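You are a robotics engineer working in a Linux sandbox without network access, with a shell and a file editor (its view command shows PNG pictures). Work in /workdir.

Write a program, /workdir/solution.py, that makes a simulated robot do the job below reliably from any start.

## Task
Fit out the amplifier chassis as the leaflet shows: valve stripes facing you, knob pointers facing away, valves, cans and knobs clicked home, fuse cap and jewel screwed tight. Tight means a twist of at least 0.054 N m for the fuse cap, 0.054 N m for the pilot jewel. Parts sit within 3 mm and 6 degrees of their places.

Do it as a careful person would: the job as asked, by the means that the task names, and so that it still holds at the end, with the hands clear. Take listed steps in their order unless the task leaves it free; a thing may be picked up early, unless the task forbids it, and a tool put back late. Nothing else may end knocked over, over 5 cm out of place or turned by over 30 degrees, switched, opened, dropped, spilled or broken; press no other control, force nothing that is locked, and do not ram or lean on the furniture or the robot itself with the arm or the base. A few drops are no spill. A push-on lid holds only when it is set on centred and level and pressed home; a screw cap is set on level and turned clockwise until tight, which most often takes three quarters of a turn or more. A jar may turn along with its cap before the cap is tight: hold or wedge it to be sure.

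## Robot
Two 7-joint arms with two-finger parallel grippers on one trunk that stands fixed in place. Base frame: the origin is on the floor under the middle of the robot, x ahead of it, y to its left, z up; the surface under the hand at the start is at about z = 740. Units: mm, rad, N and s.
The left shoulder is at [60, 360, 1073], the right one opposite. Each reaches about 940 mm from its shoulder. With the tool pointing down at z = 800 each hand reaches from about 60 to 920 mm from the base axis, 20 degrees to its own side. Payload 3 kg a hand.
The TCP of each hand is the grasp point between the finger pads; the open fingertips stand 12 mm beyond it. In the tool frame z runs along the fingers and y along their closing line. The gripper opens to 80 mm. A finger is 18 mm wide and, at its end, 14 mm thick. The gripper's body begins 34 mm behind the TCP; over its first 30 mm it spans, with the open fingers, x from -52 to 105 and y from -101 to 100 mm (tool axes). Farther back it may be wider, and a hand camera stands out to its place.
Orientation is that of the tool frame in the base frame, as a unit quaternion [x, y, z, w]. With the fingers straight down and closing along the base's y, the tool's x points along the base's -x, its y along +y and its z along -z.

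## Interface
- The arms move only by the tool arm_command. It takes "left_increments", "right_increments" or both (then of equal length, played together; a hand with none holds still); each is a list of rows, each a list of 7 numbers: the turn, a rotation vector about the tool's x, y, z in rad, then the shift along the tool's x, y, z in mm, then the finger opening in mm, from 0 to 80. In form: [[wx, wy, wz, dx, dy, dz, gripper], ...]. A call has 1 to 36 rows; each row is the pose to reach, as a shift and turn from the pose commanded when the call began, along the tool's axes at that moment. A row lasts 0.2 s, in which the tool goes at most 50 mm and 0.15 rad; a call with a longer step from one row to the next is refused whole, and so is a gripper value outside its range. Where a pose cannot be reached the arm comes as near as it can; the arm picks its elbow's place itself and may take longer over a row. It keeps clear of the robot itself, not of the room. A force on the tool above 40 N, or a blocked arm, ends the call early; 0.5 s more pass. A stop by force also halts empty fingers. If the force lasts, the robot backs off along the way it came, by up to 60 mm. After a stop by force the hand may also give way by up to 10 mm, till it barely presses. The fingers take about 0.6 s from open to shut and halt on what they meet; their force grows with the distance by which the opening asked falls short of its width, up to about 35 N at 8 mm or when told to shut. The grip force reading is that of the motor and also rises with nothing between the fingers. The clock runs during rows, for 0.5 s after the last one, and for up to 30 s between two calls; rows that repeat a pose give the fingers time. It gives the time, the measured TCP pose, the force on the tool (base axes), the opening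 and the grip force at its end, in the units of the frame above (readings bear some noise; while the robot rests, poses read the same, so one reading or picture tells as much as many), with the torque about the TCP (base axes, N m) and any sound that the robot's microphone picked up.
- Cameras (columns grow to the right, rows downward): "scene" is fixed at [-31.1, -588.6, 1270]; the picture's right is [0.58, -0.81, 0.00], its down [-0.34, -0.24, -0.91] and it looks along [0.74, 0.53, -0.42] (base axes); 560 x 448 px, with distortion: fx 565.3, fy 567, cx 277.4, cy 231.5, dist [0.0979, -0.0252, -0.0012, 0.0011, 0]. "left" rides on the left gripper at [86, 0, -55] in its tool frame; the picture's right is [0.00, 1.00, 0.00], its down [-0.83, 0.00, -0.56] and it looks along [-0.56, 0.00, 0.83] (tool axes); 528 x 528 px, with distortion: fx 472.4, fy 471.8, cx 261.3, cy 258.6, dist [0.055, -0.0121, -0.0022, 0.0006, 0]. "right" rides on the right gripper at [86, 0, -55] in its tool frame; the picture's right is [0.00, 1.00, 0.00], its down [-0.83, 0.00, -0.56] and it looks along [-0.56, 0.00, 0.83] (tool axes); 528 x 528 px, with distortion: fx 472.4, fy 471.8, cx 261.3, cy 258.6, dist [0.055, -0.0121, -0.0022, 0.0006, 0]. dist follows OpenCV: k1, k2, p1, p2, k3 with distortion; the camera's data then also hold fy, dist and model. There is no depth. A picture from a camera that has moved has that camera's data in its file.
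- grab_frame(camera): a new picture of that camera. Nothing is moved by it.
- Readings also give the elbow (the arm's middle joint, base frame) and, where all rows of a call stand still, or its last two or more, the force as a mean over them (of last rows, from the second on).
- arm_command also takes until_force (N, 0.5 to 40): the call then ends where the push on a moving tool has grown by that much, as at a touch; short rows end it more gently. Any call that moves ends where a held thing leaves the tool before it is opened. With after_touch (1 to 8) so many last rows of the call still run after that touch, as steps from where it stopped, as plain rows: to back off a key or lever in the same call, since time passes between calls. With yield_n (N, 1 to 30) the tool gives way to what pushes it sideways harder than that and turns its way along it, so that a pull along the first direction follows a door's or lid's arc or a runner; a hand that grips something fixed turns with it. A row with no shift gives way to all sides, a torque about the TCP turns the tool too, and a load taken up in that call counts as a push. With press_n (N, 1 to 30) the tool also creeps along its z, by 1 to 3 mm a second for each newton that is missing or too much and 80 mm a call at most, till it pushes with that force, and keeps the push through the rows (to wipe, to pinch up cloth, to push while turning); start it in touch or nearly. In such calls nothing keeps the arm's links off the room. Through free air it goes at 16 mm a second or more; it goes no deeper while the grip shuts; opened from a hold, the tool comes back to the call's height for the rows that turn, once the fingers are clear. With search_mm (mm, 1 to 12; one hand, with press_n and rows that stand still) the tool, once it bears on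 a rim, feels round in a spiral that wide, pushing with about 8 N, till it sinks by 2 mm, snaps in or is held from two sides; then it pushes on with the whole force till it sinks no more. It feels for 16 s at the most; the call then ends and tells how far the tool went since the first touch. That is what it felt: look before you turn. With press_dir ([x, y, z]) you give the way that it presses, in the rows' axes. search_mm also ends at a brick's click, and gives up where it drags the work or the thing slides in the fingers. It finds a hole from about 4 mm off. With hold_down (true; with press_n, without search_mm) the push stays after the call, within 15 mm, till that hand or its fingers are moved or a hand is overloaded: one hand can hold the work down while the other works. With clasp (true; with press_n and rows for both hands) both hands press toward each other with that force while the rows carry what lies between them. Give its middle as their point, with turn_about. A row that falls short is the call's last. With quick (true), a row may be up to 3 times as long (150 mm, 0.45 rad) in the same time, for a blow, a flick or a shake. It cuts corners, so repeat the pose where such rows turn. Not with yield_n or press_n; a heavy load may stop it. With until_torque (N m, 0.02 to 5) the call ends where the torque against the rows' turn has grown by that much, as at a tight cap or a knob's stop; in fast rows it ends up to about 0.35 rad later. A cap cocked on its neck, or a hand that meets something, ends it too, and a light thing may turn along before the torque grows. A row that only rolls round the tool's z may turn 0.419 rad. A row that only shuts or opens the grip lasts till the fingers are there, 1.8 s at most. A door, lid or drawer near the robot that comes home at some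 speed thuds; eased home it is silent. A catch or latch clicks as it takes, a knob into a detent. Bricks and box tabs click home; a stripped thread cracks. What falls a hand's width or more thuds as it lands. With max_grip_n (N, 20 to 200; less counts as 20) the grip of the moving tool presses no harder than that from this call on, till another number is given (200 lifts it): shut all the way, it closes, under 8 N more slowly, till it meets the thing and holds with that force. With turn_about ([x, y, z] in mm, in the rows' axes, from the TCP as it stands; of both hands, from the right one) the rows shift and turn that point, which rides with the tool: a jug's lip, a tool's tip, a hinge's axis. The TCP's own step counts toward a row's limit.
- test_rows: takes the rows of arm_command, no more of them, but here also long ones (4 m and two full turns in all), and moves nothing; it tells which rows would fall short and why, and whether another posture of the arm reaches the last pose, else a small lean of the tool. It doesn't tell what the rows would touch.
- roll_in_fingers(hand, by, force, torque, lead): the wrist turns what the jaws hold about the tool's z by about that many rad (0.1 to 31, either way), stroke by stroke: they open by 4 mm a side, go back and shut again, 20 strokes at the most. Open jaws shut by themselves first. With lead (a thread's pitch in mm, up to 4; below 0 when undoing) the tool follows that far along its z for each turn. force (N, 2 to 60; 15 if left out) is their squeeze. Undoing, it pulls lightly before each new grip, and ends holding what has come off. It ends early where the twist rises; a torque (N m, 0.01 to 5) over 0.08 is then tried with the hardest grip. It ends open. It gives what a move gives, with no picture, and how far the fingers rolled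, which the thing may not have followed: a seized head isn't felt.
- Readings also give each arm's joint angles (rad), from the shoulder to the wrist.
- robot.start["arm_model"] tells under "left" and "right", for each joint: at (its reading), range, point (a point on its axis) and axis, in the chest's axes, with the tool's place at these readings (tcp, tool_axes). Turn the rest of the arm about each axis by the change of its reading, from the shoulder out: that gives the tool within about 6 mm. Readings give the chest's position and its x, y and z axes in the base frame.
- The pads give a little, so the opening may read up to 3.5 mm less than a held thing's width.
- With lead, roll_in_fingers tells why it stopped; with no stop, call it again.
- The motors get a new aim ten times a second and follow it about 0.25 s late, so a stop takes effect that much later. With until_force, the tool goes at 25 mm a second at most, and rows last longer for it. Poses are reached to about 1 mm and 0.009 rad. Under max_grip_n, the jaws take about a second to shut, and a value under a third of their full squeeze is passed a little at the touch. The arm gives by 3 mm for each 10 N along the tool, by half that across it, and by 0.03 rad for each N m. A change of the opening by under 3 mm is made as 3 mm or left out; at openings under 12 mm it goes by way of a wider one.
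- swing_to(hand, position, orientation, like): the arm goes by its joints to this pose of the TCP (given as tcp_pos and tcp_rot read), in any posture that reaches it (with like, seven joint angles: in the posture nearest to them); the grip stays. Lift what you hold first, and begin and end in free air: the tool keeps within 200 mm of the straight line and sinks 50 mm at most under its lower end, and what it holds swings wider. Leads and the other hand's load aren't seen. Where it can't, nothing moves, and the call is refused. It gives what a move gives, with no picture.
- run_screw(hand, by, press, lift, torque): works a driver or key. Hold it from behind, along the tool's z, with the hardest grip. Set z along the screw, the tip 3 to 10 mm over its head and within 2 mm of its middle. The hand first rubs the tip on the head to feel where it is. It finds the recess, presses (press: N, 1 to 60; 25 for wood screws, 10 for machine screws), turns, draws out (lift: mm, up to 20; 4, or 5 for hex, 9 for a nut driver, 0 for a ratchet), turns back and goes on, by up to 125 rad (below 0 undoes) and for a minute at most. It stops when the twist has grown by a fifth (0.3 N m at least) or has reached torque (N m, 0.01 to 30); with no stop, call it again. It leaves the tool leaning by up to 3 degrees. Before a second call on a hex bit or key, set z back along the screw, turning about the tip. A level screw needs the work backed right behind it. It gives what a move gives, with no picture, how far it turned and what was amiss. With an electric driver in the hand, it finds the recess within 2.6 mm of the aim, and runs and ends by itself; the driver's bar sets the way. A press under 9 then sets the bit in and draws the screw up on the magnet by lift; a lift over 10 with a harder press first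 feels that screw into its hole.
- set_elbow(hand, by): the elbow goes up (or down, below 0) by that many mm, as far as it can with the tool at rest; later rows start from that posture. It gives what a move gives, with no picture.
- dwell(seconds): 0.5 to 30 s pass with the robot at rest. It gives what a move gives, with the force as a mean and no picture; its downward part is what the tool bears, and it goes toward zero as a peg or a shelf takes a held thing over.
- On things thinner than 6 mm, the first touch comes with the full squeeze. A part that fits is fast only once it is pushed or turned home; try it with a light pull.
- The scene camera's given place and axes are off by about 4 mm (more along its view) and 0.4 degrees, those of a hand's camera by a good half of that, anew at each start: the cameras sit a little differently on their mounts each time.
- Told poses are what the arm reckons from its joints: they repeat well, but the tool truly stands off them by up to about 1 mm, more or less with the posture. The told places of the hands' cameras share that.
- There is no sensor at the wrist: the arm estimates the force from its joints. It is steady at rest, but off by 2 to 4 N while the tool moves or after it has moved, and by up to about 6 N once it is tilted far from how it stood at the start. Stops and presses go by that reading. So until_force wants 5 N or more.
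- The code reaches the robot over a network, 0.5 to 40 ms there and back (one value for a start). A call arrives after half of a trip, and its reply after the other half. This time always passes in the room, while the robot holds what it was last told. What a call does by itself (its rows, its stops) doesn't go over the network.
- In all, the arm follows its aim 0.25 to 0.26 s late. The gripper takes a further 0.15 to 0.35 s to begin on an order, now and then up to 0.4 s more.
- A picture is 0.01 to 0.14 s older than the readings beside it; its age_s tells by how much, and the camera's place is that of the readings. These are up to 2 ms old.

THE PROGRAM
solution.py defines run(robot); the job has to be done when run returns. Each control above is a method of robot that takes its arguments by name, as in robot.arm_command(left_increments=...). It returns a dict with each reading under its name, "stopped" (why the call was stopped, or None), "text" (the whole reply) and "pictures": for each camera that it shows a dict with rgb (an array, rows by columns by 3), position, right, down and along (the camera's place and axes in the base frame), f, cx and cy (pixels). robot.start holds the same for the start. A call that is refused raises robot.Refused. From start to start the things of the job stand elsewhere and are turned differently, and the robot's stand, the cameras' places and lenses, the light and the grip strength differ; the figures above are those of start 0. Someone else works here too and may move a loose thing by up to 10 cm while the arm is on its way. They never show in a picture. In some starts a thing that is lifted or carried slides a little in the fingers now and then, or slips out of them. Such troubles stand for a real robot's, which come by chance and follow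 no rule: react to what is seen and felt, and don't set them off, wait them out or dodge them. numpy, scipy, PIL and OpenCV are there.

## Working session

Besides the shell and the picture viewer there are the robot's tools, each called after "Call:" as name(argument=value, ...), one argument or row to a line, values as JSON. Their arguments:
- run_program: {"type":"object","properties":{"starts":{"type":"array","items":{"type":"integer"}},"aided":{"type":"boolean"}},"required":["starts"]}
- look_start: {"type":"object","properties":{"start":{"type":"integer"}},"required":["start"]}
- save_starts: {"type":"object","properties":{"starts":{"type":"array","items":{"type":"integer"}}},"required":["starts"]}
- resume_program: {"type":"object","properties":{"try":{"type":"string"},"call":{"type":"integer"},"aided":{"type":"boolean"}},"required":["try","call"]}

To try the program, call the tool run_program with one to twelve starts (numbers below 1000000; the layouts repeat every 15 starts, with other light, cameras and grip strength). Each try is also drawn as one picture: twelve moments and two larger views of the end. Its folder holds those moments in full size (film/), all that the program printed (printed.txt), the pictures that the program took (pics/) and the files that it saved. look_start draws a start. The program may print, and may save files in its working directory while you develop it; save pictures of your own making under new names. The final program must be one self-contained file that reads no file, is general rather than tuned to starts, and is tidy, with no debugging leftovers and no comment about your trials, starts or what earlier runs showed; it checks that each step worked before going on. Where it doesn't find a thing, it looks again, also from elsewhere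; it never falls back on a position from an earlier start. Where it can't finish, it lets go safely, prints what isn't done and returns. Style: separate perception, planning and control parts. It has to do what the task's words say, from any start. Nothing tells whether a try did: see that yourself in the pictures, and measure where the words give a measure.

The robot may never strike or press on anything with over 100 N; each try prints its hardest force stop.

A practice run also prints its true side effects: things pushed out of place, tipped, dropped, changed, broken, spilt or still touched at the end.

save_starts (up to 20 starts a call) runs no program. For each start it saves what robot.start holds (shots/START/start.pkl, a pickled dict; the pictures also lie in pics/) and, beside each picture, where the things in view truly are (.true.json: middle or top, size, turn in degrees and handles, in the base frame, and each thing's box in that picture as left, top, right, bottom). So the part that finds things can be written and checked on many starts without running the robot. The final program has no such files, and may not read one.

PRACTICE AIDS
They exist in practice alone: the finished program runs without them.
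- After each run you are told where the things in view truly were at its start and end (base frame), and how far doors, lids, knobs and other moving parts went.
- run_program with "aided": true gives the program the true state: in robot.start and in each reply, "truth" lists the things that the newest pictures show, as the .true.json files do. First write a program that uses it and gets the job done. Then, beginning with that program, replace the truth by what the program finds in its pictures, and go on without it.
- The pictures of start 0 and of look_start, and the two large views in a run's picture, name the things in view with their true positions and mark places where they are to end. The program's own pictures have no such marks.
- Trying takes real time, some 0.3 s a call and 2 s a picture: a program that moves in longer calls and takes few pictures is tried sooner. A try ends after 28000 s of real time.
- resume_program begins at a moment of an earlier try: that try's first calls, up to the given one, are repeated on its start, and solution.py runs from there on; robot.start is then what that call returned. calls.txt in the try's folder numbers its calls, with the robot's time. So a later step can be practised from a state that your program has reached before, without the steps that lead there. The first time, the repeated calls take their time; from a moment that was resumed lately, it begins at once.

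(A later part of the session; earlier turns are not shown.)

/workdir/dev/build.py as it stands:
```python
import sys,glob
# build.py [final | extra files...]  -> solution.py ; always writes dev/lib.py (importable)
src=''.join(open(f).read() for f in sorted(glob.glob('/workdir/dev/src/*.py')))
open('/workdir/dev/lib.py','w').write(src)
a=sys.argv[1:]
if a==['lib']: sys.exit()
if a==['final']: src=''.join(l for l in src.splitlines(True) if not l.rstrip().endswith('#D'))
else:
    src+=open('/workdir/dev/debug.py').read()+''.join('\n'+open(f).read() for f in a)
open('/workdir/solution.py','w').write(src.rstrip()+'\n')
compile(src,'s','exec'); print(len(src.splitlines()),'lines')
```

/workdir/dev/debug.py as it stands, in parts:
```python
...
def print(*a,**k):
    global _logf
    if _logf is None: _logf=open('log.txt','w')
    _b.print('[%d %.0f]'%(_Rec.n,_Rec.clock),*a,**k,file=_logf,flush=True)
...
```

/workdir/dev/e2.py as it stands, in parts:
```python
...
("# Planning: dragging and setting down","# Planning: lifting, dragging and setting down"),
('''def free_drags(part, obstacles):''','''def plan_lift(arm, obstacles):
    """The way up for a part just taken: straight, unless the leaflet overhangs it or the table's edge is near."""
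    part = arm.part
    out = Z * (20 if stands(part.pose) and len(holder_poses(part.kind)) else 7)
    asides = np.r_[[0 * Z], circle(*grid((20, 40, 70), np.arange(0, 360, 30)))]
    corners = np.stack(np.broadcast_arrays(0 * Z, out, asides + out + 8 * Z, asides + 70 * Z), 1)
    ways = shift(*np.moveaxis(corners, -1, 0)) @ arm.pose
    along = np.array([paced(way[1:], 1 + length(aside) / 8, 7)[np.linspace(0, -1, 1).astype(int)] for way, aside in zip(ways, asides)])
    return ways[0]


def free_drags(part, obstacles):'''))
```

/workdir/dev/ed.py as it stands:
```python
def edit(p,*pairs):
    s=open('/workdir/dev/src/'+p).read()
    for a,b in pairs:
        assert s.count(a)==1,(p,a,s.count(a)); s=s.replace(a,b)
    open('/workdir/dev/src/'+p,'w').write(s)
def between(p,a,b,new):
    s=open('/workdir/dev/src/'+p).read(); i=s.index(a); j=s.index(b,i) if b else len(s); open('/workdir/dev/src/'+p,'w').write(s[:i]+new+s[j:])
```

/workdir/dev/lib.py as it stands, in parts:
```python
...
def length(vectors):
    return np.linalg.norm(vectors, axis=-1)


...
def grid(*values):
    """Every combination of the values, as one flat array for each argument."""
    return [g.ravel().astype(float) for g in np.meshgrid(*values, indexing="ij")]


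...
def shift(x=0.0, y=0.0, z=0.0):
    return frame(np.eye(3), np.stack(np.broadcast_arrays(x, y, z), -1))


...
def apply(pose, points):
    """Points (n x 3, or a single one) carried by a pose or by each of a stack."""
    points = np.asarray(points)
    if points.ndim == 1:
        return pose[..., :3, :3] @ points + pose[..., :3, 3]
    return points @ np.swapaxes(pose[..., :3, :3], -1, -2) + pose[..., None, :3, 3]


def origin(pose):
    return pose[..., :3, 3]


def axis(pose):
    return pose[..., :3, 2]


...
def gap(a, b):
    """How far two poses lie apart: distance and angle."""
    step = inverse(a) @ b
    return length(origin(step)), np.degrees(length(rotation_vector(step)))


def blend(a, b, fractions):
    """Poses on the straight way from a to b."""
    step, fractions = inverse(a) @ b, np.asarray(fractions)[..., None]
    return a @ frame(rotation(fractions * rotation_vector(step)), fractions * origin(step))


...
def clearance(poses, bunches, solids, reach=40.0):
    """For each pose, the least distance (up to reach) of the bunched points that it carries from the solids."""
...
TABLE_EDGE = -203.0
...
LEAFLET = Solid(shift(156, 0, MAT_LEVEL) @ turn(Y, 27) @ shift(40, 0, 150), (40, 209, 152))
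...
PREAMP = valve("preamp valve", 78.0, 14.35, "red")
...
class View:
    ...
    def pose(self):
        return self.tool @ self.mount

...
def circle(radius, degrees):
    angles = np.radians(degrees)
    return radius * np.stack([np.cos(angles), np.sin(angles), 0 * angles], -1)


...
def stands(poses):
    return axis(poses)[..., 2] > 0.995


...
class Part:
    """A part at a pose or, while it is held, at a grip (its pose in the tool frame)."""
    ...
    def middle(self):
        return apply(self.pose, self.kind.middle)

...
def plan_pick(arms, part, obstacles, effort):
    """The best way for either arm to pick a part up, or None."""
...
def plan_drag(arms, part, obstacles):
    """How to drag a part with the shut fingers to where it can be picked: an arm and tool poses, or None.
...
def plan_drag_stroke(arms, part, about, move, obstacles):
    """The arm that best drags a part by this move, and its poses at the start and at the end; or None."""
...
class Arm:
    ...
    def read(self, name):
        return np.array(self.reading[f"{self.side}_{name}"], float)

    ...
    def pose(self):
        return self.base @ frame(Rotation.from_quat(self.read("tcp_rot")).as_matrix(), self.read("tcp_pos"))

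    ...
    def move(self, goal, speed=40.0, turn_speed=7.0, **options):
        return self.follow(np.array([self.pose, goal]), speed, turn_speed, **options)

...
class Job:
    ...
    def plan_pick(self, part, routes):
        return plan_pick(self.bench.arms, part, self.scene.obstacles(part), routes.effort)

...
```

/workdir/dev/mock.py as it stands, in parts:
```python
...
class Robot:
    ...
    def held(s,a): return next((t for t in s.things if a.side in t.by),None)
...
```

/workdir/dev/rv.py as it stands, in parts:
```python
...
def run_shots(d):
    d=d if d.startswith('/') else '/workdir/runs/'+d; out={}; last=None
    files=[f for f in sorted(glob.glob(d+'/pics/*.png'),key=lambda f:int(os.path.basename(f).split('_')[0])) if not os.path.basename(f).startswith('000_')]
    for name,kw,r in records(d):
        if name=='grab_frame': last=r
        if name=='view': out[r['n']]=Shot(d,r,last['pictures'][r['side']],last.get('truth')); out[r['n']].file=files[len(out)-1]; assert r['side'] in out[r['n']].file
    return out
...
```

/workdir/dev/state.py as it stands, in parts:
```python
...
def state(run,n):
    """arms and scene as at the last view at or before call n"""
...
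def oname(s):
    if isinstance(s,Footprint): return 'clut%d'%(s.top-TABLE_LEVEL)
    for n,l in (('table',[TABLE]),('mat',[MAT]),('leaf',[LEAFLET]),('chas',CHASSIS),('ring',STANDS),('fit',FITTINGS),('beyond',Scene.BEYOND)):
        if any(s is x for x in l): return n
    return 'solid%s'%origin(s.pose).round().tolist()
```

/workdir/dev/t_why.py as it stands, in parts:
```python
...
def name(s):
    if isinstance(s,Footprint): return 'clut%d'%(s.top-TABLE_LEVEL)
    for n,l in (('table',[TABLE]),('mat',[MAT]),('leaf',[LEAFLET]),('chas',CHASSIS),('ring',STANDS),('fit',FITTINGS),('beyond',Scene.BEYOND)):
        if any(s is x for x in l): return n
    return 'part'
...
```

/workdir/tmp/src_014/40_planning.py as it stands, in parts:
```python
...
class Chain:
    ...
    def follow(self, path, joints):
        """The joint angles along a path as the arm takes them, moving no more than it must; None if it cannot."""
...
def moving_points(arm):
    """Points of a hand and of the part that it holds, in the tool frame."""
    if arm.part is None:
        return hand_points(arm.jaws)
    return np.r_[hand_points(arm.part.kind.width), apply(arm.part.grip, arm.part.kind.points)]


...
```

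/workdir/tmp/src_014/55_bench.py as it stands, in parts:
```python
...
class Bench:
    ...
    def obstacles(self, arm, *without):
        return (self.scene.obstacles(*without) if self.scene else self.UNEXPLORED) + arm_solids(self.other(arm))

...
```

```bash
cd /workdir/dev; python3 - <<'E'
s=open('e2.py').read()
i=s.index("('''def free_drags(part, obstacles):''','''def plan_lift")
s=s[:i]+'''(\'\'\'def free_drags(part, obstacles):\'\'\',\'\'\'def plan_lift(arm, obstacles):
    """The way up for a part just taken: straight, but out from under what overhangs it and in from the table's edge."""
    part, (distances, headings) = arm.part, grid((20, 40, 70), np.arange(0, 360, 30))
    asides = np.r_[[0 * Z], circle(distances[:, None], headings)]
    out = Z * (20 if stands(part.pose) and part.kind.family != "small" else 7)
    corners = np.stack(np.broadcast_arrays(0 * Z, out, asides + out + 8 * Z, asides + 70 * Z), 1)
    ways = shift(*np.moveaxis(corners, -1, 0)) @ arm.pose
    legs = blend(ways[:, 1:3, None], ways[:, 2:, None], np.linspace(0, 1, 7))
    room = clearance(legs.reshape(-1, 4, 4), moving_points(arm), obstacles, 10).reshape(legs.shape[:3])
    squeeze = np.maximum(min(room[0, 0, 0], 4) - room[:, 0].min(1), 0) + np.maximum(2 - room[:, 1, 1:].min(1), 0)
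    brink = np.maximum(TABLE_EDGE + 100 - (part.middle + asides)[:, 0], 0)
    order = np.argsort(length(asides) / 20 + 3 * squeeze + brink / 10)
    return next((ways[i] for i in order if arm.chain.follow(ways[i], arm.joints) is not None), ways[0])


def free_drags(part, obstacles):\'\'\'),
("np.arange(0.0, 110.0, 4.0)","np.arange(0.0, 170.0, 4.0)"),
("for i in (3, 5, 8, 11, 15, 20, 26) if free[i]]","for i in (3, 5, 8, 11, 15, 20, 26, 33, 42) if free[i]]"),
(\'\'\'            stroke = plan_drag_stroke(arms, part, about, move * min(1, 13 / max(abs(move[1]), 1e-6)), obstacles)
\'\'\',\'\'\'            whole = move * min(1, 13 / max(abs(move[1]), 1e-6))
            strokes = (plan_drag_stroke(arms, part, about, share * whole, obstacles) for share in (1, 0.6, 0.3) if share * length(whole) > 9)
            stroke = next(filter(None, strokes), None)
\'\'\'))
edit('40_planning.py',
(\'\'\'    """A path to the goal that keeps clear of the obstacles, if possible well clear, and the room along it; or None."""\'\'\',
 \'\'\'    """A path to the goal that keeps clear of the obstacles, and the room along it; or None.

    If possible it keeps well clear, and keeps a load over the table."""\'\'\'),
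(\'\'\'        if not (wide or passable and not narrow):
\'\'\',\'\'\'        if arm.part:
            inwards = apply(path @ arm.part.grip, arm.part.kind.middle)[:, 0]
            wide &= inwards.min() > min(inwards[0], inwards[-1], TABLE_EDGE + 80) - 15
        if not (wide or passable and not narrow):
\'\'\'))
edit('55_bench.py',
(\'\'\'                room = ndimage.minimum_filter1d(room, 3)[1:]
\'\'\',\'\'\'                room = ndimage.minimum_filter1d(room, 3)[1:]
                if arm.part:    # a load is set off gently
                    room = np.minimum(room, 9 + 0.12 * gap(path[0], path[1:])[0] + 0.3 * gap(path[0], path[1:])[1])
\'\'\'))
'''
open('e2.py','w').write(s)
E
PYTHONPATH=. python3 e2.py && python3 build.py lib && cat > t_lift.py <<'E'
from state import *
np.set_printoptions(precision=0,suppress=True,linewidth=200)
import sys,time
for d in sorted(glob.glob(f'/workdir/runs/{sys.argv[1]}*')):
    d=os.path.basename(d); L=open(f'/workdir/runs/{d}/log.txt').read().split('\n'); out=[]
    S=run_shots(d)
    for i,l in enumerate(L):
        if 'descent short' in l and 'take' in L[i+1]:
            n=int(L[i+1].split()[0][1:]); 
            if n+2 not in S or not S[n+2].held: continue
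            b=state(d,n); side,name,grip,pose=S[n+2].held[0]; arm=[a for a in b.arms if a.side==side][0]
            arm.part=Part(KN[name],arm.pose@grip,grip); b.scene.loose=[Part(KN[k],p) for k,p in S[n+2].loose]
            t=time.time(); w=plan_lift(arm,b.scene.obstacles()); a=origin(w[-1])-origin(w[0])
            if length(a[:2])>1: out.append('%d %s %s->%s'%(n,name[:3],arm.part.middle[:2],a[:2]))
    print(d[-3:],'%.2fs'%(time.time()-t),' | '.join(out)); run_shots.cache_clear()
E
OMP_NUM_THREADS=1 python3 t_lift.py 014; OMP_NUM_THREADS=1 python3 - <<'E'
from state import *
import time
b=state('014_start119',440); sc=b.scene; part=[p for p in sc.loose if p.kind is PREAMP][0]
for k in range(5):
    t=time.time(); pk=plan_pick(b.arms,part,sc.obstacles(part),lambda *a:0); d=None if pk and pk.cost<9 else plan_drag(b.arms,part,sc.obstacles(part))
    print(part.middle.round(),pk and pk.cost,d and (origin(d[1]).round(),origin(d[2]).round()),'%.1fs'%(time.time()-t))
    if not d: break
    part.pose=shift(*(origin(d[2])-origin(d[1]))*[0.9,0.5,0])@part.pose
E
```

```text
112 0.02s 224 pow [-136.   42.]->[-10.  17.] | 608 pil [-157. -358.]->[40.  0.] | 874 poi [-149. -230.]->[20.  0.]
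113 0.01s 63 pow [-158.  216.]->[17. 10.] | 560 pil [-159. -149.]->[20.  0.] | 945 poi [-138. -361.]->[35. 20.]
114 0.02s 119 pow [-159.  204.]->[-17. -10.]
115 0.07s 252 pow [188. 252.]->[10. 17.]
116 0.01s 110 pow [-157.  308.]->[20.  0.] | 903 poi [-117. -278.]->[20.  0.] | 930 poi [-120. -339.]->[20.  0.] | 956 poi [-167.  -63.]->[35. 20.]
117 0.01s 304 rec [-172.  103.]->[20.  0.] | 701 fus [-165.  -58.]->[35. 20.] | 848 poi [-165. -319.]->[61. 35.] | 876 poi [-129. -360.]->[20.  0.] | 905 poi [-152.  -98.]->[20.  0.] | 957 poi [-139. -319.]->[40.  0.]
118 0.03s 105 pow [-183.  408.]->[61. 35.] | 155 pow [116. 353.]->[20.  0.]
119 0.04s 165 pow [-92. 452.]->[  0. -20.] | 212 pow [-150.  -56.]->[-10.  17.]
120 0.02s 310 pre [-164.   91.]->[17. 10.] | 878 poi [-167. -301.]->[70.  0.]
121 0.02s 60 pow [-123.  199.]->[-10.  17.] | 679 scr [-163. -269.]->[70.  0.] | 1135 poi [-145. -343.]->[40.  0.] | 1171 poi [-167. -393.]->[40.  0.]
[ -5. 211. -37.] None (array([ -4., 211., -10.]), array([-67., 221., -10.])) 9.4s
[-61. 216. -37.] None (array([-61., 216., -10.]), array([-105.,  212.,  -10.])) 7.3s
[-101.  214.  -37.] 4.275767140208742 None 0.2s
```

```bash
cd /workdir/dev; PYTHONPATH=. python3 - <<'E'
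from ed import *
between('44_moves.py',"    legs = blend(ways[:, 1:3, None]","    return next((ways[i]",'''    legs = blend(ways[:, 1:3, None], ways[:, 2:, None], np.linspace(0, 1, 7))
    room, overhead = (clearance(legs.reshape(-1, 4, 4), moving_points(arm), solids, 10).reshape(legs.shape[:3])
                      for solids in (obstacles, [LEAFLET]))
    squeeze = np.maximum(min(room[0, 0, 0] - 1, 4) - room.min((1, 2)), 0) + np.maximum(4 - overhead[:, 1].min(1), 0)
    brink = np.maximum(TABLE_EDGE + 100 - (part.middle + asides)[:, 0], 0)
    order = np.argsort(length(asides) / 20 + 3 * squeeze + brink / 10)
''')
E
python3 build.py lib; sed -i 's/if n+2 not in S or not S\[n+2\].held: continue/m=min([k for k in S if k>n],default=0)\n            if not m or not S[m].held: continue/; s/S\[n+2\]/S[m]/g' t_lift.py; OMP_NUM_THREADS=1 python3 t_lift.py 014
```

```text
112 0.01s 608 pil [-157. -358.]->[40.  0.] | 874 poi [-149. -230.]->[20.  0.]
113 0.01s 63 pow [-158.  216.]->[17. 10.] | 560 pil [-159. -149.]->[20.  0.] | 945 poi [-138. -361.]->[35. 20.]
114 0.01s 119 pow [-159.  204.]->[-17. -10.] | 267 pow [164. 255.]->[10. 17.]
115 0.05s 252 pow [188. 252.]->[10. 17.]
116 0.01s 110 pow [-157.  308.]->[20.  0.] | 903 poi [-117. -278.]->[20.  0.] | 930 poi [-120. -339.]->[20.  0.] | 956 poi [-167.  -63.]->[35. 20.]
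117 0.01s 304 rec [-172.  103.]->[20.  0.] | 701 fus [-165.  -58.]->[35. 20.] | 848 poi [-165. -319.]->[61. 35.] | 876 poi [-129. -360.]->[20.  0.] | 905 poi [-152.  -98.]->[20.  0.] | 957 poi [-139. -319.]->[40.  0.]
118 0.02s 105 pow [-183.  408.]->[61. 35.]
119 0.03s 165 pow [-92. 452.]->[  0. -20.]
120 0.01s 310 pre [-164.   91.]->[17. 10.] | 878 poi [-167. -301.]->[70.  0.]
121 0.01s 679 scr [-163. -269.]->[70.  0.] | 1135 poi [-145. -343.]->[40.  0.] | 1171 poi [-167. -393.]->[40.  0.]
```

```bash
cd /workdir/dev; PYTHONPATH=. python3 - <<'E'
from ed import *
between('44_moves.py',"    part, (distances, headings)","    ways = shift(",'''    part, (distances, headings, heights) = arm.part, grid((0, 20, 40, 70), np.arange(0, 360, 30), (7, 22))
    keep = ((distances > 0) | (headings == 0)) & ((heights > 20) | ~stands(part.pose) | (part.kind.family == "small"))
    asides, out = circle(distances[keep, None], headings[keep]), heights[keep, None] * Z
    corners = np.stack([0 * out, out, asides + out + 8 * Z, asides + 70 * Z], 1)
''')
edit('44_moves.py',("np.argsort(length(asides) / 20 + 3 * squeeze + brink / 10)","np.argsort(length(asides) / 25 + out[:, 2] / 50 + 3 * squeeze + brink / 10)"))
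E
python3 build.py lib;  OMP_NUM_THREADS=1 python3 t_lift.py 014; OMP_NUM_THREADS=1 python3 - <<'E'
from state import *
np.set_printoptions(precision=1,suppress=True,linewidth=200)
d='014_start114'; n=119; S=run_shots(d); m=min(k for k in S if k>n)
b=state(d,n); side,name,grip,pose=S[m].held[0]; arm=[a for a in b.arms if a.side==side][0]
arm.part=Part(KN[name],arm.pose@grip,grip); b.scene.loose=[Part(KN[k],p) for k,p in S[m].loose]
print(origin(arm.pose),axis(arm.pose),axis(arm.part.pose),arm.part.middle)
for z in range(0,71,10):
    print(z,[(oname(s),round(c,1)) for s in b.scene.obstacles() if (c:=clearance((shift(z=z)@arm.pose)[None],moving_points(arm),[s],10)[0])<6])
E
```

```text
112 0.03s 178 pow [-150.  185.]->[10. 17.] | 608 pil [-157. -358.]->[70.  0.] | 874 poi [-149. -230.]->[40.  0.]
113 0.01s 63 pow [-158.  216.]->[35. 20.] | 560 pil [-159. -149.]->[20.  0.] | 945 poi [-138. -361.]->[35. 20.] | 973 poi [-184. -238.]->[70.  0.]
114 0.03s 119 pow [-159.  204.]->[-10. -17.] | 267 pow [164. 255.]->[10. 17.] | 1028 poi [-186. -102.]->[20.  0.] | 1105 poi [-187. -331.]->[70.  0.]
115 0.12s 61 pow [-160.  209.]->[35. 20.] | 252 pow [188. 252.]->[10. 17.]
116 0.01s 62 pow [-171.    2.]->[10. 17.] | 110 pow [-157.  308.]->[70.  0.] | 305 rec [-130.  184.]->[10. 17.] | 876 poi [-192. -355.]->[70.  0.] | 903 poi [-117. -278.]->[20.  0.] | 930 poi [-120. -339.]->[20.  0.] | 956 poi [-167.  -63.]->[40.  0.]
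117 0.01s 304 rec [-172.  103.]->[20.  0.] | 701 fus [-165.  -58.]->[35. 20.] | 848 poi [-165. -319.]->[61. 35.] | 876 poi [-129. -360.]->[20.  0.] | 905 poi [-152.  -98.]->[20.  0.] | 933 poi [-200. -232.]->[70.  0.] | 957 poi [-139. -319.]->[40.  0.]
118 0.03s 105 pow [-183.  408.]->[70.  0.] | 522 pil [-133. -154.]->[10. 17.] | 828 poi [-136.  -66.]->[10. 17.]
119 0.02s 111 pow [-150.  347.]->[40.  0.] | 279 rec [-163.   70.]->[10. 17.]
120 0.02s 310 pre [-164.   91.]->[17. 10.] | 878 poi [-167. -301.]->[70.  0.] | 904 poi [-185. -143.]->[70.  0.]
121 0.02s 679 scr [-163. -269.]->[70.  0.] | 1135 poi [-145. -343.]->[40.  0.] | 1171 poi [-167. -393.]->[70.  0.]
[-126.5  195.6  -34. ] [ 0.3 -0.1 -1. ] [-1.   0.2 -0. ] [-159.4  203.8  -37.6]
0 [('mat', np.float64(-1.1)), ('chas', np.float64(4.7))]
10 [('chas', np.float64(4.7))]
20 [('chas', np.float64(4.7))]
30 [('chas', np.float64(4.7))]
40 [('chas', np.float64(4.7))]
50 []
60 []
70 []
```

```bash
cd /workdir/dev; OMP_NUM_THREADS=1 python3 - <<'E'
from state import *
np.set_printoptions(precision=2,suppress=True,linewidth=200)
d='014_start114'; n=119; S=run_shots(d); m=min(k for k in S if k>n)
b=state(d,n); side,name,grip,pose=S[m].held[0]; arm=[a for a in b.arms if a.side==side][0]
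print(arm.joints,arm.chain.range)
print(arm.chain.follow(shift(z=np.array([0,7,15,70]))@arm.pose,arm.joints))
print(state(d,n+1).arms[1].joints)
E
```

```text
[0.07 0.36 0.05 2.53 2.36 0.03 0.65] [[-2.86 -1.73 -2.86  0.1  -2.86 -0.58 -3.65]
 [ 2.86  1.73  2.86  3.04  2.86  3.12  2.08]]
None
[-0.96  0.29  1.12  2.61  2.07 -0.26  0.89]
```

```bash
cd /workdir/dev; PYTHONPATH=. python3 - <<'E'
from ed import *
edit('44_moves.py',("arm.chain.follow(ways[i], arm.joints)","arm.chain.follow(np.r_[ways[i, :1], *legs[i]], arm.joints)"))
E
python3 --version; python3 build.py lib;  OMP_NUM_THREADS=1 python3 t_lift.py 014_start114; sed -n 1,200p mock.py
```

```text
Python 3.13.15
114 0.04s 267 pow [164. 255.]->[10. 17.] | 1028 poi [-186. -102.]->[20.  0.] | 1105 poi [-187. -331.]->[70.  0.]
"""Kinematic mock: python3 mock.py LAYOUT SEED [slip probability] ; log in tmp/mock_L_S.txt"""
import sys,types,time,pickle,traceback,builtins
import numpy as np
import lib; from lib import *; from rec import records
KN={k.name:k for k in KINDS}
st,seed=int(sys.argv[1]),int(sys.argv[2]); SLIP=float(sys.argv[3]) if len(sys.argv)>3 else 0.0
rng=np.random.default_rng(seed); logf=open(f'/workdir/tmp/mock_{st}_{seed}.txt','w')
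np.set_printoptions(precision=1,suppress=True,linewidth=200)
class Refused(Exception): pass
class Thing:
    def __init__(s,kind,pose): s.kind,s.pose,s.by,s.seat,s.turned=kind,pose,{},None,0.0
    middle=property(lambda s:apply(s.pose,s.kind.middle))
    def solids(s): return [b.at(s.pose) for b in s.kind.body]
class Robot:
    Refused=Refused
    def __init__(s):
        s.start=records(f'/workdir/runs/008_start{st}')[0][2]; s.C=pickle.load(open(f'/workdir/tmp/set{st}.pkl','rb'))['left']['C']
        s.things=[Thing(KN[n],p@turn(Z,rng.uniform(0,360))) for n,p,*_ in pickle.load(open(f'/workdir/tmp/det{st}.pkl','rb'))]
        s.clutter=pickle.load(open(f'/workdir/tmp/clut{st}.pkl','rb')); s.clock=0; s.n=0; s.pics=0; s.events=[]; s.arm={}; s.cpu=time.process_time(); s.cputot=0
        for side in ('left','right'):
            a=Arm(s,side); a.reckon_from(s.C); s.arm[side]=types.SimpleNamespace(chain=a.chain,pose=a.pose,joints=a.joints,opening=80.0,side=side,twist=0.0,force=0.0)
    def tick(s): c=time.process_time()-s.cpu; s.clock+=min(c,30); s.cputot+=c
    def note(s,*a): s.events.append(a[0]); log('   !!',*a)
    def held(s,a): return next((t for t in s.things if a.side in t.by),None)
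    def reply(s,stopped=None,text=''):
        r=dict(stopped=stopped,text=text,clock=s.clock,pictures={}); s.n+=1
        for side,a in s.arm.items():
            T=s.C@a.pose; r.update({side+'_tcp_pos':origin(T),side+'_tcp_rot':Rotation.from_matrix(T[:3,:3]).as_quat(),side+'_joint angles':a.joints,side+'_opening':a.opening,side+'_force':[0,0,a.force],side+'_wrist_torque':[0,0,a.twist]})
        s.cpu=time.process_time(); return r
    def grab_frame(s,camera):
        s.tick(); s.pics+=1; p=dict(s.start['pictures'][camera]); p['rgb']=np.full((528,528,3),100,np.uint8); r=s.reply(); r['pictures']={camera:p}; return r
    def set_elbow(s,hand,by):
        s.tick(); a=s.arm[hand]; ch=a.chain; j=a.joints[None].copy(); z0=ch.forward(j)[1][0,3,2]; free=np.ones((1,7),bool); n=0
        for n in range(80):
            t,p,ax=ch.forward(j); J=np.concatenate([np.cross(ax[0],origin(t[0])-p[0])/300,ax[0]],1); null=np.linalg.svd(J.T)[2][-1]
            c=[j+sg*0.06*null for sg in (1,-1)]; c=[q+ch.step(q,a.pose[None],free)[0] for q in c]; z=[ch.forward(q)[1][0,3,2] for q in c]; k=int(np.argmax(z))
            if z[k]<p[0,3,2]+0.3 or z[k]>z0+by+3 or (c[k]<ch.range[0]+0.03).any() or (c[k]>ch.range[1]-0.03).any(): break
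            j=c[k]
        a.joints=j[0]; s.clock+=0.7+0.05*n; s.elbows=getattr(s,'elbows',0)+1
        return s.reply()
    def roll_in_fingers(s,hand,by,force,torque,lead):
        s.tick(); a=s.arm[hand]; t=min(s.things,key=lambda u:length(u.middle-origin(a.pose))); s.clock+=8
        if t.turned>=720: return s.reply('the twist at the wrist rose')
        t.turned+=20; s.rest(t); return s.reply()
    def seat_at(s,t):
        for seat in SEATS:
            if seat.kind is t.kind and length((origin(t.pose)-origin(seat.pose))[:2])<6 and axis(t.pose)[2]>0.98 and origin(t.pose)[2]-origin(seat.pose)[2]<seat.entry+2: return seat
    def sink(s,t):
        "how far the held thing is below where it would touch"
        seat=s.seat_at(t)
        if seat:
            h=origin(t.pose)[2]-origin(seat.pose)[2]
            if t.seat: return -h
            ok=length((origin(t.pose)-origin(seat.pose))[:2])<seat.play*1.3
            return ({CLICKED:7,DROPPED:0,SCREWED:3-min(t.turned,720)/240}[seat.fastening] if ok else seat.entry)-h
        P=t.kind.lowest_line(t.pose); return (ground_level(P)-P[:,2]).max()
    def place(s,a,pose):
        t=s.held(a)
        if t is not None and len(t.by)==1:
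            new=pose@t.by[a.side]
            if s.seat_at(t): t.turned+=-wrap(heading(new)-heading(t.pose))
            t.pose=new
        a.pose=pose
    def bump(s,a):
        o=s.arm['left' if a.side=='right' else 'right']; t=s.held(a)
        solids=FIXTURES+s.clutter.footprints+[b for u in s.things if u is not t for b in u.solids()]+hand_solids(o.pose,o.opening)+link_solids(o.chain,o.joints)
        c=clearance(a.pose[None],hand_points(a.opening),solids,1)[0]
        if c<-1.5: s.why=[(i-len(solids),q.bounds.mean(0)) for i,q in enumerate(solids) if clearance(a.pose[None],hand_points(a.opening),[q],1)[0]<-1.5]
        if t is not None and not s.seat_at(t) and len(t.by)==1 and origin(t.pose)[2]>30 and origin(a.pose)[2]>60:
            c=min(c,clearance(t.pose[None],t.kind.points,solids[:-14],1)[0])
        return c
    def jaws(s,a,o):
        t=s.held(a)
        if t is not None:
            if o>t.kind.width:
                del t.by[a.side]; a.opening=o; a.twist=0
                if not t.by: s.rest(t)
            return
        if o<a.opening-1:
            for t in s.things:
                g=inverse(a.pose)@t.pose; sp=apply(g,np.linspace(0,1,60)[:,None]*Z*t.kind.length)
                d=np.hypot(np.maximum(abs(sp[:,0])-9,0),np.maximum(abs(sp[:,2]-3)-9,0)); i=d.argmin()
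                if d[i]<1 and abs(sp[i,1])<a.opening/2 and o<t.kind.width:
                    station=held_at(g); off=abs(apply(g,station)[1])
                    if off>4: s.note('offcentre grasp',t.kind.name,off)
                    if not t.by and not s.seat_at(t):
                        g=frame_along(axis(g)*[1,0,1],g[:3,0],apply(g,station)*[1,0,1])@shift(*-station)
                        ab=shift(z=3); g=ab@turn(Y,rng.normal(0,1.5))@inverse(ab)@g
                    t.by[a.side]=g; a.opening=t.kind.width-1; return
        a.opening=o
    def rest(s,t):
        seat=s.seat_at(t)
        if seat:
            if seat.fastening==DROPPED or (seat.fastening==SCREWED and t.turned>=720): t.seat=seat
            if t.seat: t.pose=seat.pose@turn(Z,heading(inverse(seat.pose)@t.pose))
            return
        if s.sink(t)<-6: s.note('drop',t.kind.name,s.sink(t))
        ring=[h for h in holder_poses(t.kind) if length(origin(h)-origin(t.pose))<8]
        if axis(t.pose)[2]>(0.88 if t.kind.family=='small' else 0.96) and (ring or t.kind.family in('small','can')):
            t.pose=frame_along(Z,t.pose[:3,0],origin(ring[0]) if ring else origin(t.pose))
            if ring: return
        else:
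            ax=unit(axis(t.pose)*[1,1,0]+1e-3*X); t.pose=frame_along(ax,t.pose[:3,0],t.middle)@shift(*-t.kind.middle)
        t.pose=set_on_ground(t.kind,t.pose)
    def arm_command(s,until_force=None,press_n=None,press_dir=None,search_mm=None,max_grip_n=None,**kw):
        s.tick(); (k,rows),=kw.items(); a=s.arm[k.split('_')[0]]; rows=np.array(rows,float)
        assert 1<=len(rows)<=36 and np.isfinite(rows).all()
        poses=a.pose@frame(rotation(rows[:,:3]),rows[:,3:6]); d,ang=gap(np.r_[[a.pose],poses[:-1]],poses)
        if d.max()>50 or np.radians(ang.max())>0.15 or rows[:,6].max()>80: s.note('refused',d.max(),ang.max()); raise Refused('step')
        s.clock+=0.5+(np.maximum(d/25,0.2).sum() if until_force else 0.2*len(rows)); text=''; stopped=None; a.force=0
        if abs(rows[0,6]-a.opening)>2 and d.max()<0.1: s.clock+=0.7
        s.jaws(a,rows[0,6]); t=s.held(a)
        if t is not None and d.sum()>50 and len(t.by)==1 and not s.seat_at(t) and rng.random()<SLIP:
            if rng.random()<0.3:
                del t.by[a.side]; t.pose=t.pose@turn(X,rng.normal(0,40)); s.note('SLIP OUT',t.kind.name,t.middle); s.rest(t); a.opening=0; return s.reply('left the hand')
            ab=shift(z=3); t.by[a.side]=shift(rng.normal(0,2),0,rng.uniform(0,5))@ab@turn(Y,rng.normal(0,6))@inverse(ab)@t.by[a.side]; s.note('slide',t.kind.name)
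        dragged=None
        if t is None and a.opening<1: dragged=min(s.things,key=lambda u:min(b.distance(apply(a.pose,Z*12)[None])[0] for b in u.solids()))
        if dragged is not None and min(b.distance(apply(a.pose,Z*12)[None])[0] for b in dragged.solids())>30: dragged=None
        worst=9
        for pose in poses:
            j=a.chain.follow(blend(a.pose,pose,np.array([0,0.5,1])),a.joints)
            if j is None: s.note('out of reach',a.side,np.round(a.joints,2).tolist()); break
            j=j[-1:]
            before=a.pose; a.joints=j[0]; s.place(a,pose)
            if dragged is not None:
                if press_n:
                    ab=frame_along(Z,axis(dragged.pose),dragged.middle)[:3,:3]; m=(origin(pose)-origin(before))@ab*[0.9,0.5,0]
                    dragged.pose=set_on_ground(dragged.kind,shift(*ab@m)@dragged.pose)
                elif until_force and min(b.distance(apply(a.pose,Z*12)[None])[0] for b in dragged.solids())<0.5: stopped='touch'; break
                continue
            if t is not None and len(t.by)==1 and origin(pose)[2]<origin(before)[2]-0.01 and s.sink(t)>0 and not press_n and not t.turned>1:
                if not until_force and s.sink(t)>2: s.note('ram',t.kind.name,s.sink(t))
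                if until_force: s.place(a,shift(z=s.sink(t))@a.pose); stopped='touch'; break
            worst=min(worst,s.bump(a))
        if worst<-1.5: s.note('collision',a.side,'%.1f'%worst,origin(a.pose),getattr(s,'why',0)); s.why=0
        if t is not None and s.seat_at(t):
            seat=s.seat_at(t)
            if press_n and press_n>20 and seat.fastening==CLICKED and not t.seat and abs(wrap(heading(t.pose)-heading(seat.pose)))<(5 if t.kind.family=='valve' else 999):
                s.place(a,shift(z=origin(seat.pose)[2]-origin(t.pose)[2])@a.pose); t.seat=seat; text='heard: snap'
            if seat.fastening==SCREWED: a.twist=0.2*(t.turned>725)
        elif t is not None: t.seat=None; t.turned=0
        return s.reply(stopped,text)
R=Robot()
def log(*a,**k): builtins.print('[%d %.0f]'%(R.n,R.clock),*a,file=logf,flush=True)
def nearest(kind,pose): return min((t for t in R.things if t.kind is kind),key=lambda t:length(t.middle-apply(pose,kind.middle)))
def seen(t,like,mm=0.25,deg=0.3):
    c=shift(*t.kind.middle); p=t.pose@c@nudge(np.r_[rng.normal(0,mm,3),rng.normal(0,deg,3)*(not stands(t.pose))])@inverse(c)
    return frame_along(axis(p),like[:3,0],origin(p))
def m_fit(kind,tool,grip,views):
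    t=nearest(kind,tool@grip)
    if length(t.middle-apply(tool@grip,kind.middle))>30: return grip,0.05
    return inverse(tool)@seen(t,tool@grip),0.5
def m_track(kind,pose,view,others=()):
    t=nearest(kind,pose)
    return (seen(t,pose),0.5) if length(t.middle-apply(pose,kind.middle))<6 else (pose,0.05)
def marker(real,kinds):
    def f(pose,view):
        _,_,ex=real(pose,view); t=min((t for t in R.things if t.kind in kinds),key=lambda t:length(origin(t.pose)-origin(pose)))
        az=heading(inverse(pose)@t.pose)
        return (az+rng.normal(0,0.5),0.8,ex) if ex[int(round(az))%360] else (None,0.0,ex)
    return f
def m_find(colours,counts,expected,thorough):
    out=[]
    for t in R.things:
        if not t.by and not t.seat and any(c.view.shows((t.middle+Z*t.kind.width/3)[None])[0] for c in colours) or thorough and not t.by and not t.seat:
            out.append(Sighting(t.kind,seen(t,turn(Z,77)@turn(Y,13)),1,1,1))
    return out
class MColours:
    def __init__(s,v): s.view=v
    def explain(s,x): pass
def m_clutter(self,c,p): self.footprints=R.clutter.footprints
def GRIP(grip):
    g=inverse(grip); a=-axis(g); pitch=angle_between(a,Z)
    return 's%.0f p%.0f r%.0f'%(apply(g,Z*3)[2],pitch*np.sign(-g[2,0]+1e-6),np.degrees(np.arctan2(-g[0,1],g[1,1]))%360-180)
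Clutter.update=m_clutter
vars(lib).update(print=log,fit_in_hand=m_fit,track=m_track,find_stripe=marker(find_stripe,MARKED[:3]),find_pointer=marker(find_pointer,[KNOB]),find_parts=m_find,Colours=MColours,
  colour_score=lambda k,p,c:(np.array([0.3]),0),find_chassis=lambda v,a:R.C,calibrate=lambda v,c:(CAMERA,np.eye(4)),measure_mat_tone=lambda v:np.zeros(3),
  GRIP=GRIP,TRUTH=lambda *a:0,SHOW=lambda *a:0,GIVE_UP=lambda j,s:R.note('GAVE UP',s),OVERTIME=lambda:R.clock>3500,SKIP=lambda s:False)
import os
if os.environ.get('KEEP'):
    keep=min(R.things,key=lambda t:length(t.middle[:2]-eval(os.environ['KEEP']))); open_seat=[q for q in SEATS if q.kind is keep.kind][-1]; done=[q for q in SEATS if q is not open_seat]
    done=done[:SEATS.index(open_seat)]
    R.things=[keep]+[Thing(q.kind,q.pose) for q in done]
    for t,q in zip(R.things[1:],done): t.seat=q
    _i=Scene.__init__
    def init(self): _i(self); self.fitted={q:Part(q.kind,q.pose) for q in done}
    Scene.__init__=init; lib.SKIP=lambda q:q is not open_seat
exec(os.environ.get('EXEC',''))
try: run(R)
except Exception: log(traceback.format_exc()); print(traceback.format_exc()[-900:])
from collections import Counter
good=sum(t.seat is not None and (t.kind not in MARKED or abs(wrap(heading(t.pose)-heading(t.seat.pose)))<5) for t in R.things)
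print(st,seed,'seated %d/%d'%(good,len(R.things)),'sim %.0f cpu %.0f calls %d pics %d'%(R.clock,R.cputot,R.n,R.pics),'elbows',R.elbows,'MB',__import__('resource').getrusage(0).ru_maxrss//1024,dict(Counter(R.events)),flush=True)
```

```bash
cd /workdir/dev; PYTHONPATH=. python3 - <<'E'
from ed import *
edit('44_moves.py',("np.r_[ways[i, :1], *legs[i]]","np.concatenate([ways[i, :1], *legs[i]])"))
E
cat build.py; head -30 exp4.py; sed -n '/^def unit/,/^def wrap/p' src/10_geometry.py; cat runmock.sh; cd ..; python3 dev/layouts.py | cut -c1-900 | grep -o "S [0-9]*\|\(poin\|fuse\|pilo\|main\)[a-z]([^)]*)" | tr '\n' ' ' | sed 's/S /\nS /g' | sed 's/ y[-0-9]*//g' | cut -c1-260
```

```text
import sys,glob
# build.py [final | extra files...]  -> solution.py ; always writes dev/lib.py (importable)
src=''.join(open(f).read() for f in sorted(glob.glob('/workdir/dev/src/*.py')))
open('/workdir/dev/lib.py','w').write(src)
a=sys.argv[1:]
if a==['lib']: sys.exit()
if a==['final']: src=''.join(l for l in src.splitlines(True) if not l.rstrip().endswith('#D'))
else:
    src+=open('/workdir/dev/debug.py').read()+''.join('\n'+open(f).read() for f in a)
open('/workdir/solution.py','w').write(src.rstrip()+'\n')
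compile(src,'s','exec'); print(len(src.splitlines()),'lines')

# ---- screw experiment
ONLY=[9,10,11]; LIMIT=1100
def _yaw(self,arm,seat):
    r=arm.robot.grab_frame(camera=arm.side); T=[t for t in r.get('truth') or [] if t['name']==seat.kind.name]
    arm.robot._r  # noqa
    return [(t['yaw'],t['centre'][2]) for t in T]
def _roll(self,arm,seat,about,tag,**kw):
    h0=heading(arm.pose); z0=origin(arm.pose); t0=_Rec.clock; j0=arm.joints[6]
    arm.send(arm.robot.roll_in_fingers,hand=arm.side,**kw)
    print('ROLL',tag,kw,'dyaw %.1f'%wrap(heading(arm.pose)-h0),'dpos',origin(arm.pose)-z0,'J7 %.2f->%.2f'%(j0,arm.joints[6]),'op',arm.opening,'t %.1f'%(_Rec.clock-t0),'stopped',arm.reading['stopped'],[k for k in arm.reading if not k.startswith(('left','right'))])
    arm.jaws=seat.kind.width+8
def screw_home(self, arm, seat, stroke):
    about = frame_along(Z, X, origin(arm.pose @ arm.part.grip))
    start, angles = inverse(about) @ arm.pose, np.linspace(0, -stroke, stroke // 6 + 1)
    total=0; tested=False; stops=0
    while total<840 and stops<12:
        sunk = np.minimum((total - angles) / 360, 2) * THREAD_PITCH
        h0=heading(arm.pose)
        if not tested and total>=240:
            tested=True
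            _roll(self,arm,seat,about,'free',by=0.35,lead=1.5,torque=0.08,force=20)
            total+=20
        else:
            ok=arm.follow(about @ turn(Z, angles) @ shift(z=-sunk) @ start, turn_speed=7.5, max_grip_n=200, until_torque=0.12)
            d=-wrap(heading(arm.pose)-h0); total+=d if ok else max(d,10); stops+=not ok
            print('stroke total %.0f'%total,'went %.0f'%d,'ok',ok,arm.reading['stopped'],arm.read('wrist_torque')[2],'F',arm.read('finger_force'))
            if total>600:
                T=[]
                for k in range(3): arm.send(arm.robot.dwell,seconds=0.5); T.append(float(arm.read('wrist_torque')[2]))
def unit(vectors):
    vectors = np.asarray(vectors, float)
    return vectors / np.maximum(length(vectors), 1e-9)[..., None]


def wrap(degrees):
# runmock.sh SEED SLIP layouts...
export OMP_NUM_THREADS=1; s=$1; p=$2; shift; shift; echo "$@" | tr ' ' '\n' | xargs -P2 -I{} python3 mock.py {} $s $p 2>&1

S 0 fusec(-4,-221,764 t0) mainf(31,-245,768 t0) poink(-168,-302,761 t0) poink(-34,-271,761 t0) poink(-185,-142,751 t86) poink(3,-344,761 t0) 
S 1 fusec(-31,-263,764 t0) mainf(27,-245,768 t0) poink(70,-352,761 t0) poink(-149,-340,761 t0) poink(-172,-391,749 t0) poink(197,-351,761 t0) 
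S 2 fusec(52,-391,752 t0) mainf(31,-245,768 t0) poink(-191,-121,751 t86) poink(-90,-282,761 t0) poink(-50,-339,761 t0) poink(-109,-347,761 t0) 
S 3 fusec(9,-363,764 t0) mainf(31,-245,768 t0) poink(115,-366,761 t0) poink(-128,-365,761 t0) poink(-191,-29,751 t86) poink(-31,-286,761 t0) 
S 4 fusec(-140,-105,764 t0) mainf(22,-246,768 t0) poink(-171,-335,761 t0) poink(38,-418,751 t86) poink(-43,-347,761 t0) poink(-150,-237,761 t0) 
S 5 fusec(-29,-362,764 t0) mainf(31,-245,768 t0) poink(-140,-395,749 t0) poink(-40,-284,761 t0) poink(176,-353,761 t0) poink(-188,-318,749 t0) 
S 6 fusec(-157,-175,764 t0) mainf(31,-245,768 t0) piloj(90,-420,750 t90) poink(-120,-297,761 t0) poink(-132,-349,761 t0) poink(41,-338,761 t0) poink(-185,-27,754 t42) 
S 7 fusec(-52,-363,764 t0) mainf(31,-245,768 t0) poink(20,-332,761 t0) poink(133,-393,754 t39) poink(-149,-230,761 t0) poink(75,-300,761 t0) 
S 8 fusec(-99,-258,764 t0) mainf(31,-245,768 t0) poink(-183,-238,751 t86) poink(-138,-361,761 t0) poink(-32,-307,761 t0) poink(56,-400,751 t86) 
S 9 fusec(-5,-276,764 t0) mainf(31,-245,768 t0) poink(-185,-317,754 t40) poink(-186,-101,749 t0) poink(-22,-366,761 t0) poink(60,-394,749 t0) 
S 10 fusec(-85,-299,764 t0) mainf(29,-245,768 t0) poink(-36,-298,761 t0) poink(-162,-2,761 t0) poink(-137,49,761 t0) poink(-148,-134,761 t0) 
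S 11 fusec(156,-307,764 t0) mainf(31,-245,768 t0) poink(149,-395,751 t86) poink(-167,-62,761 t0) poink(-149,-219,761 t0) poink(-193,-354,751 t86) 
S 12 mainf(31,-245,768 t0) piloj(-57,-344,762 t0) poink(-199,-232,751 t90) poink(-153,-98,761 t0) poink(-166,-319,761 t0) poink(-130,-360,761 t0) 
S 13 fusec(78,-348,764 t0) mainf(31,-245,768 t0) poink(-77,-395,751 t90) poink(-136,-66,761 t0) poink(-135,16,761 t0) poink(-82,-296,761 t0) 
S 14 fusec(-127,-205,764 t0) mainf(31,-245,768 t0) poink(23,-283,761 t0) poink(163,-349,761 t0) poink(-95,-362,761 t0) poink(-185,-372,754 t39) 
```

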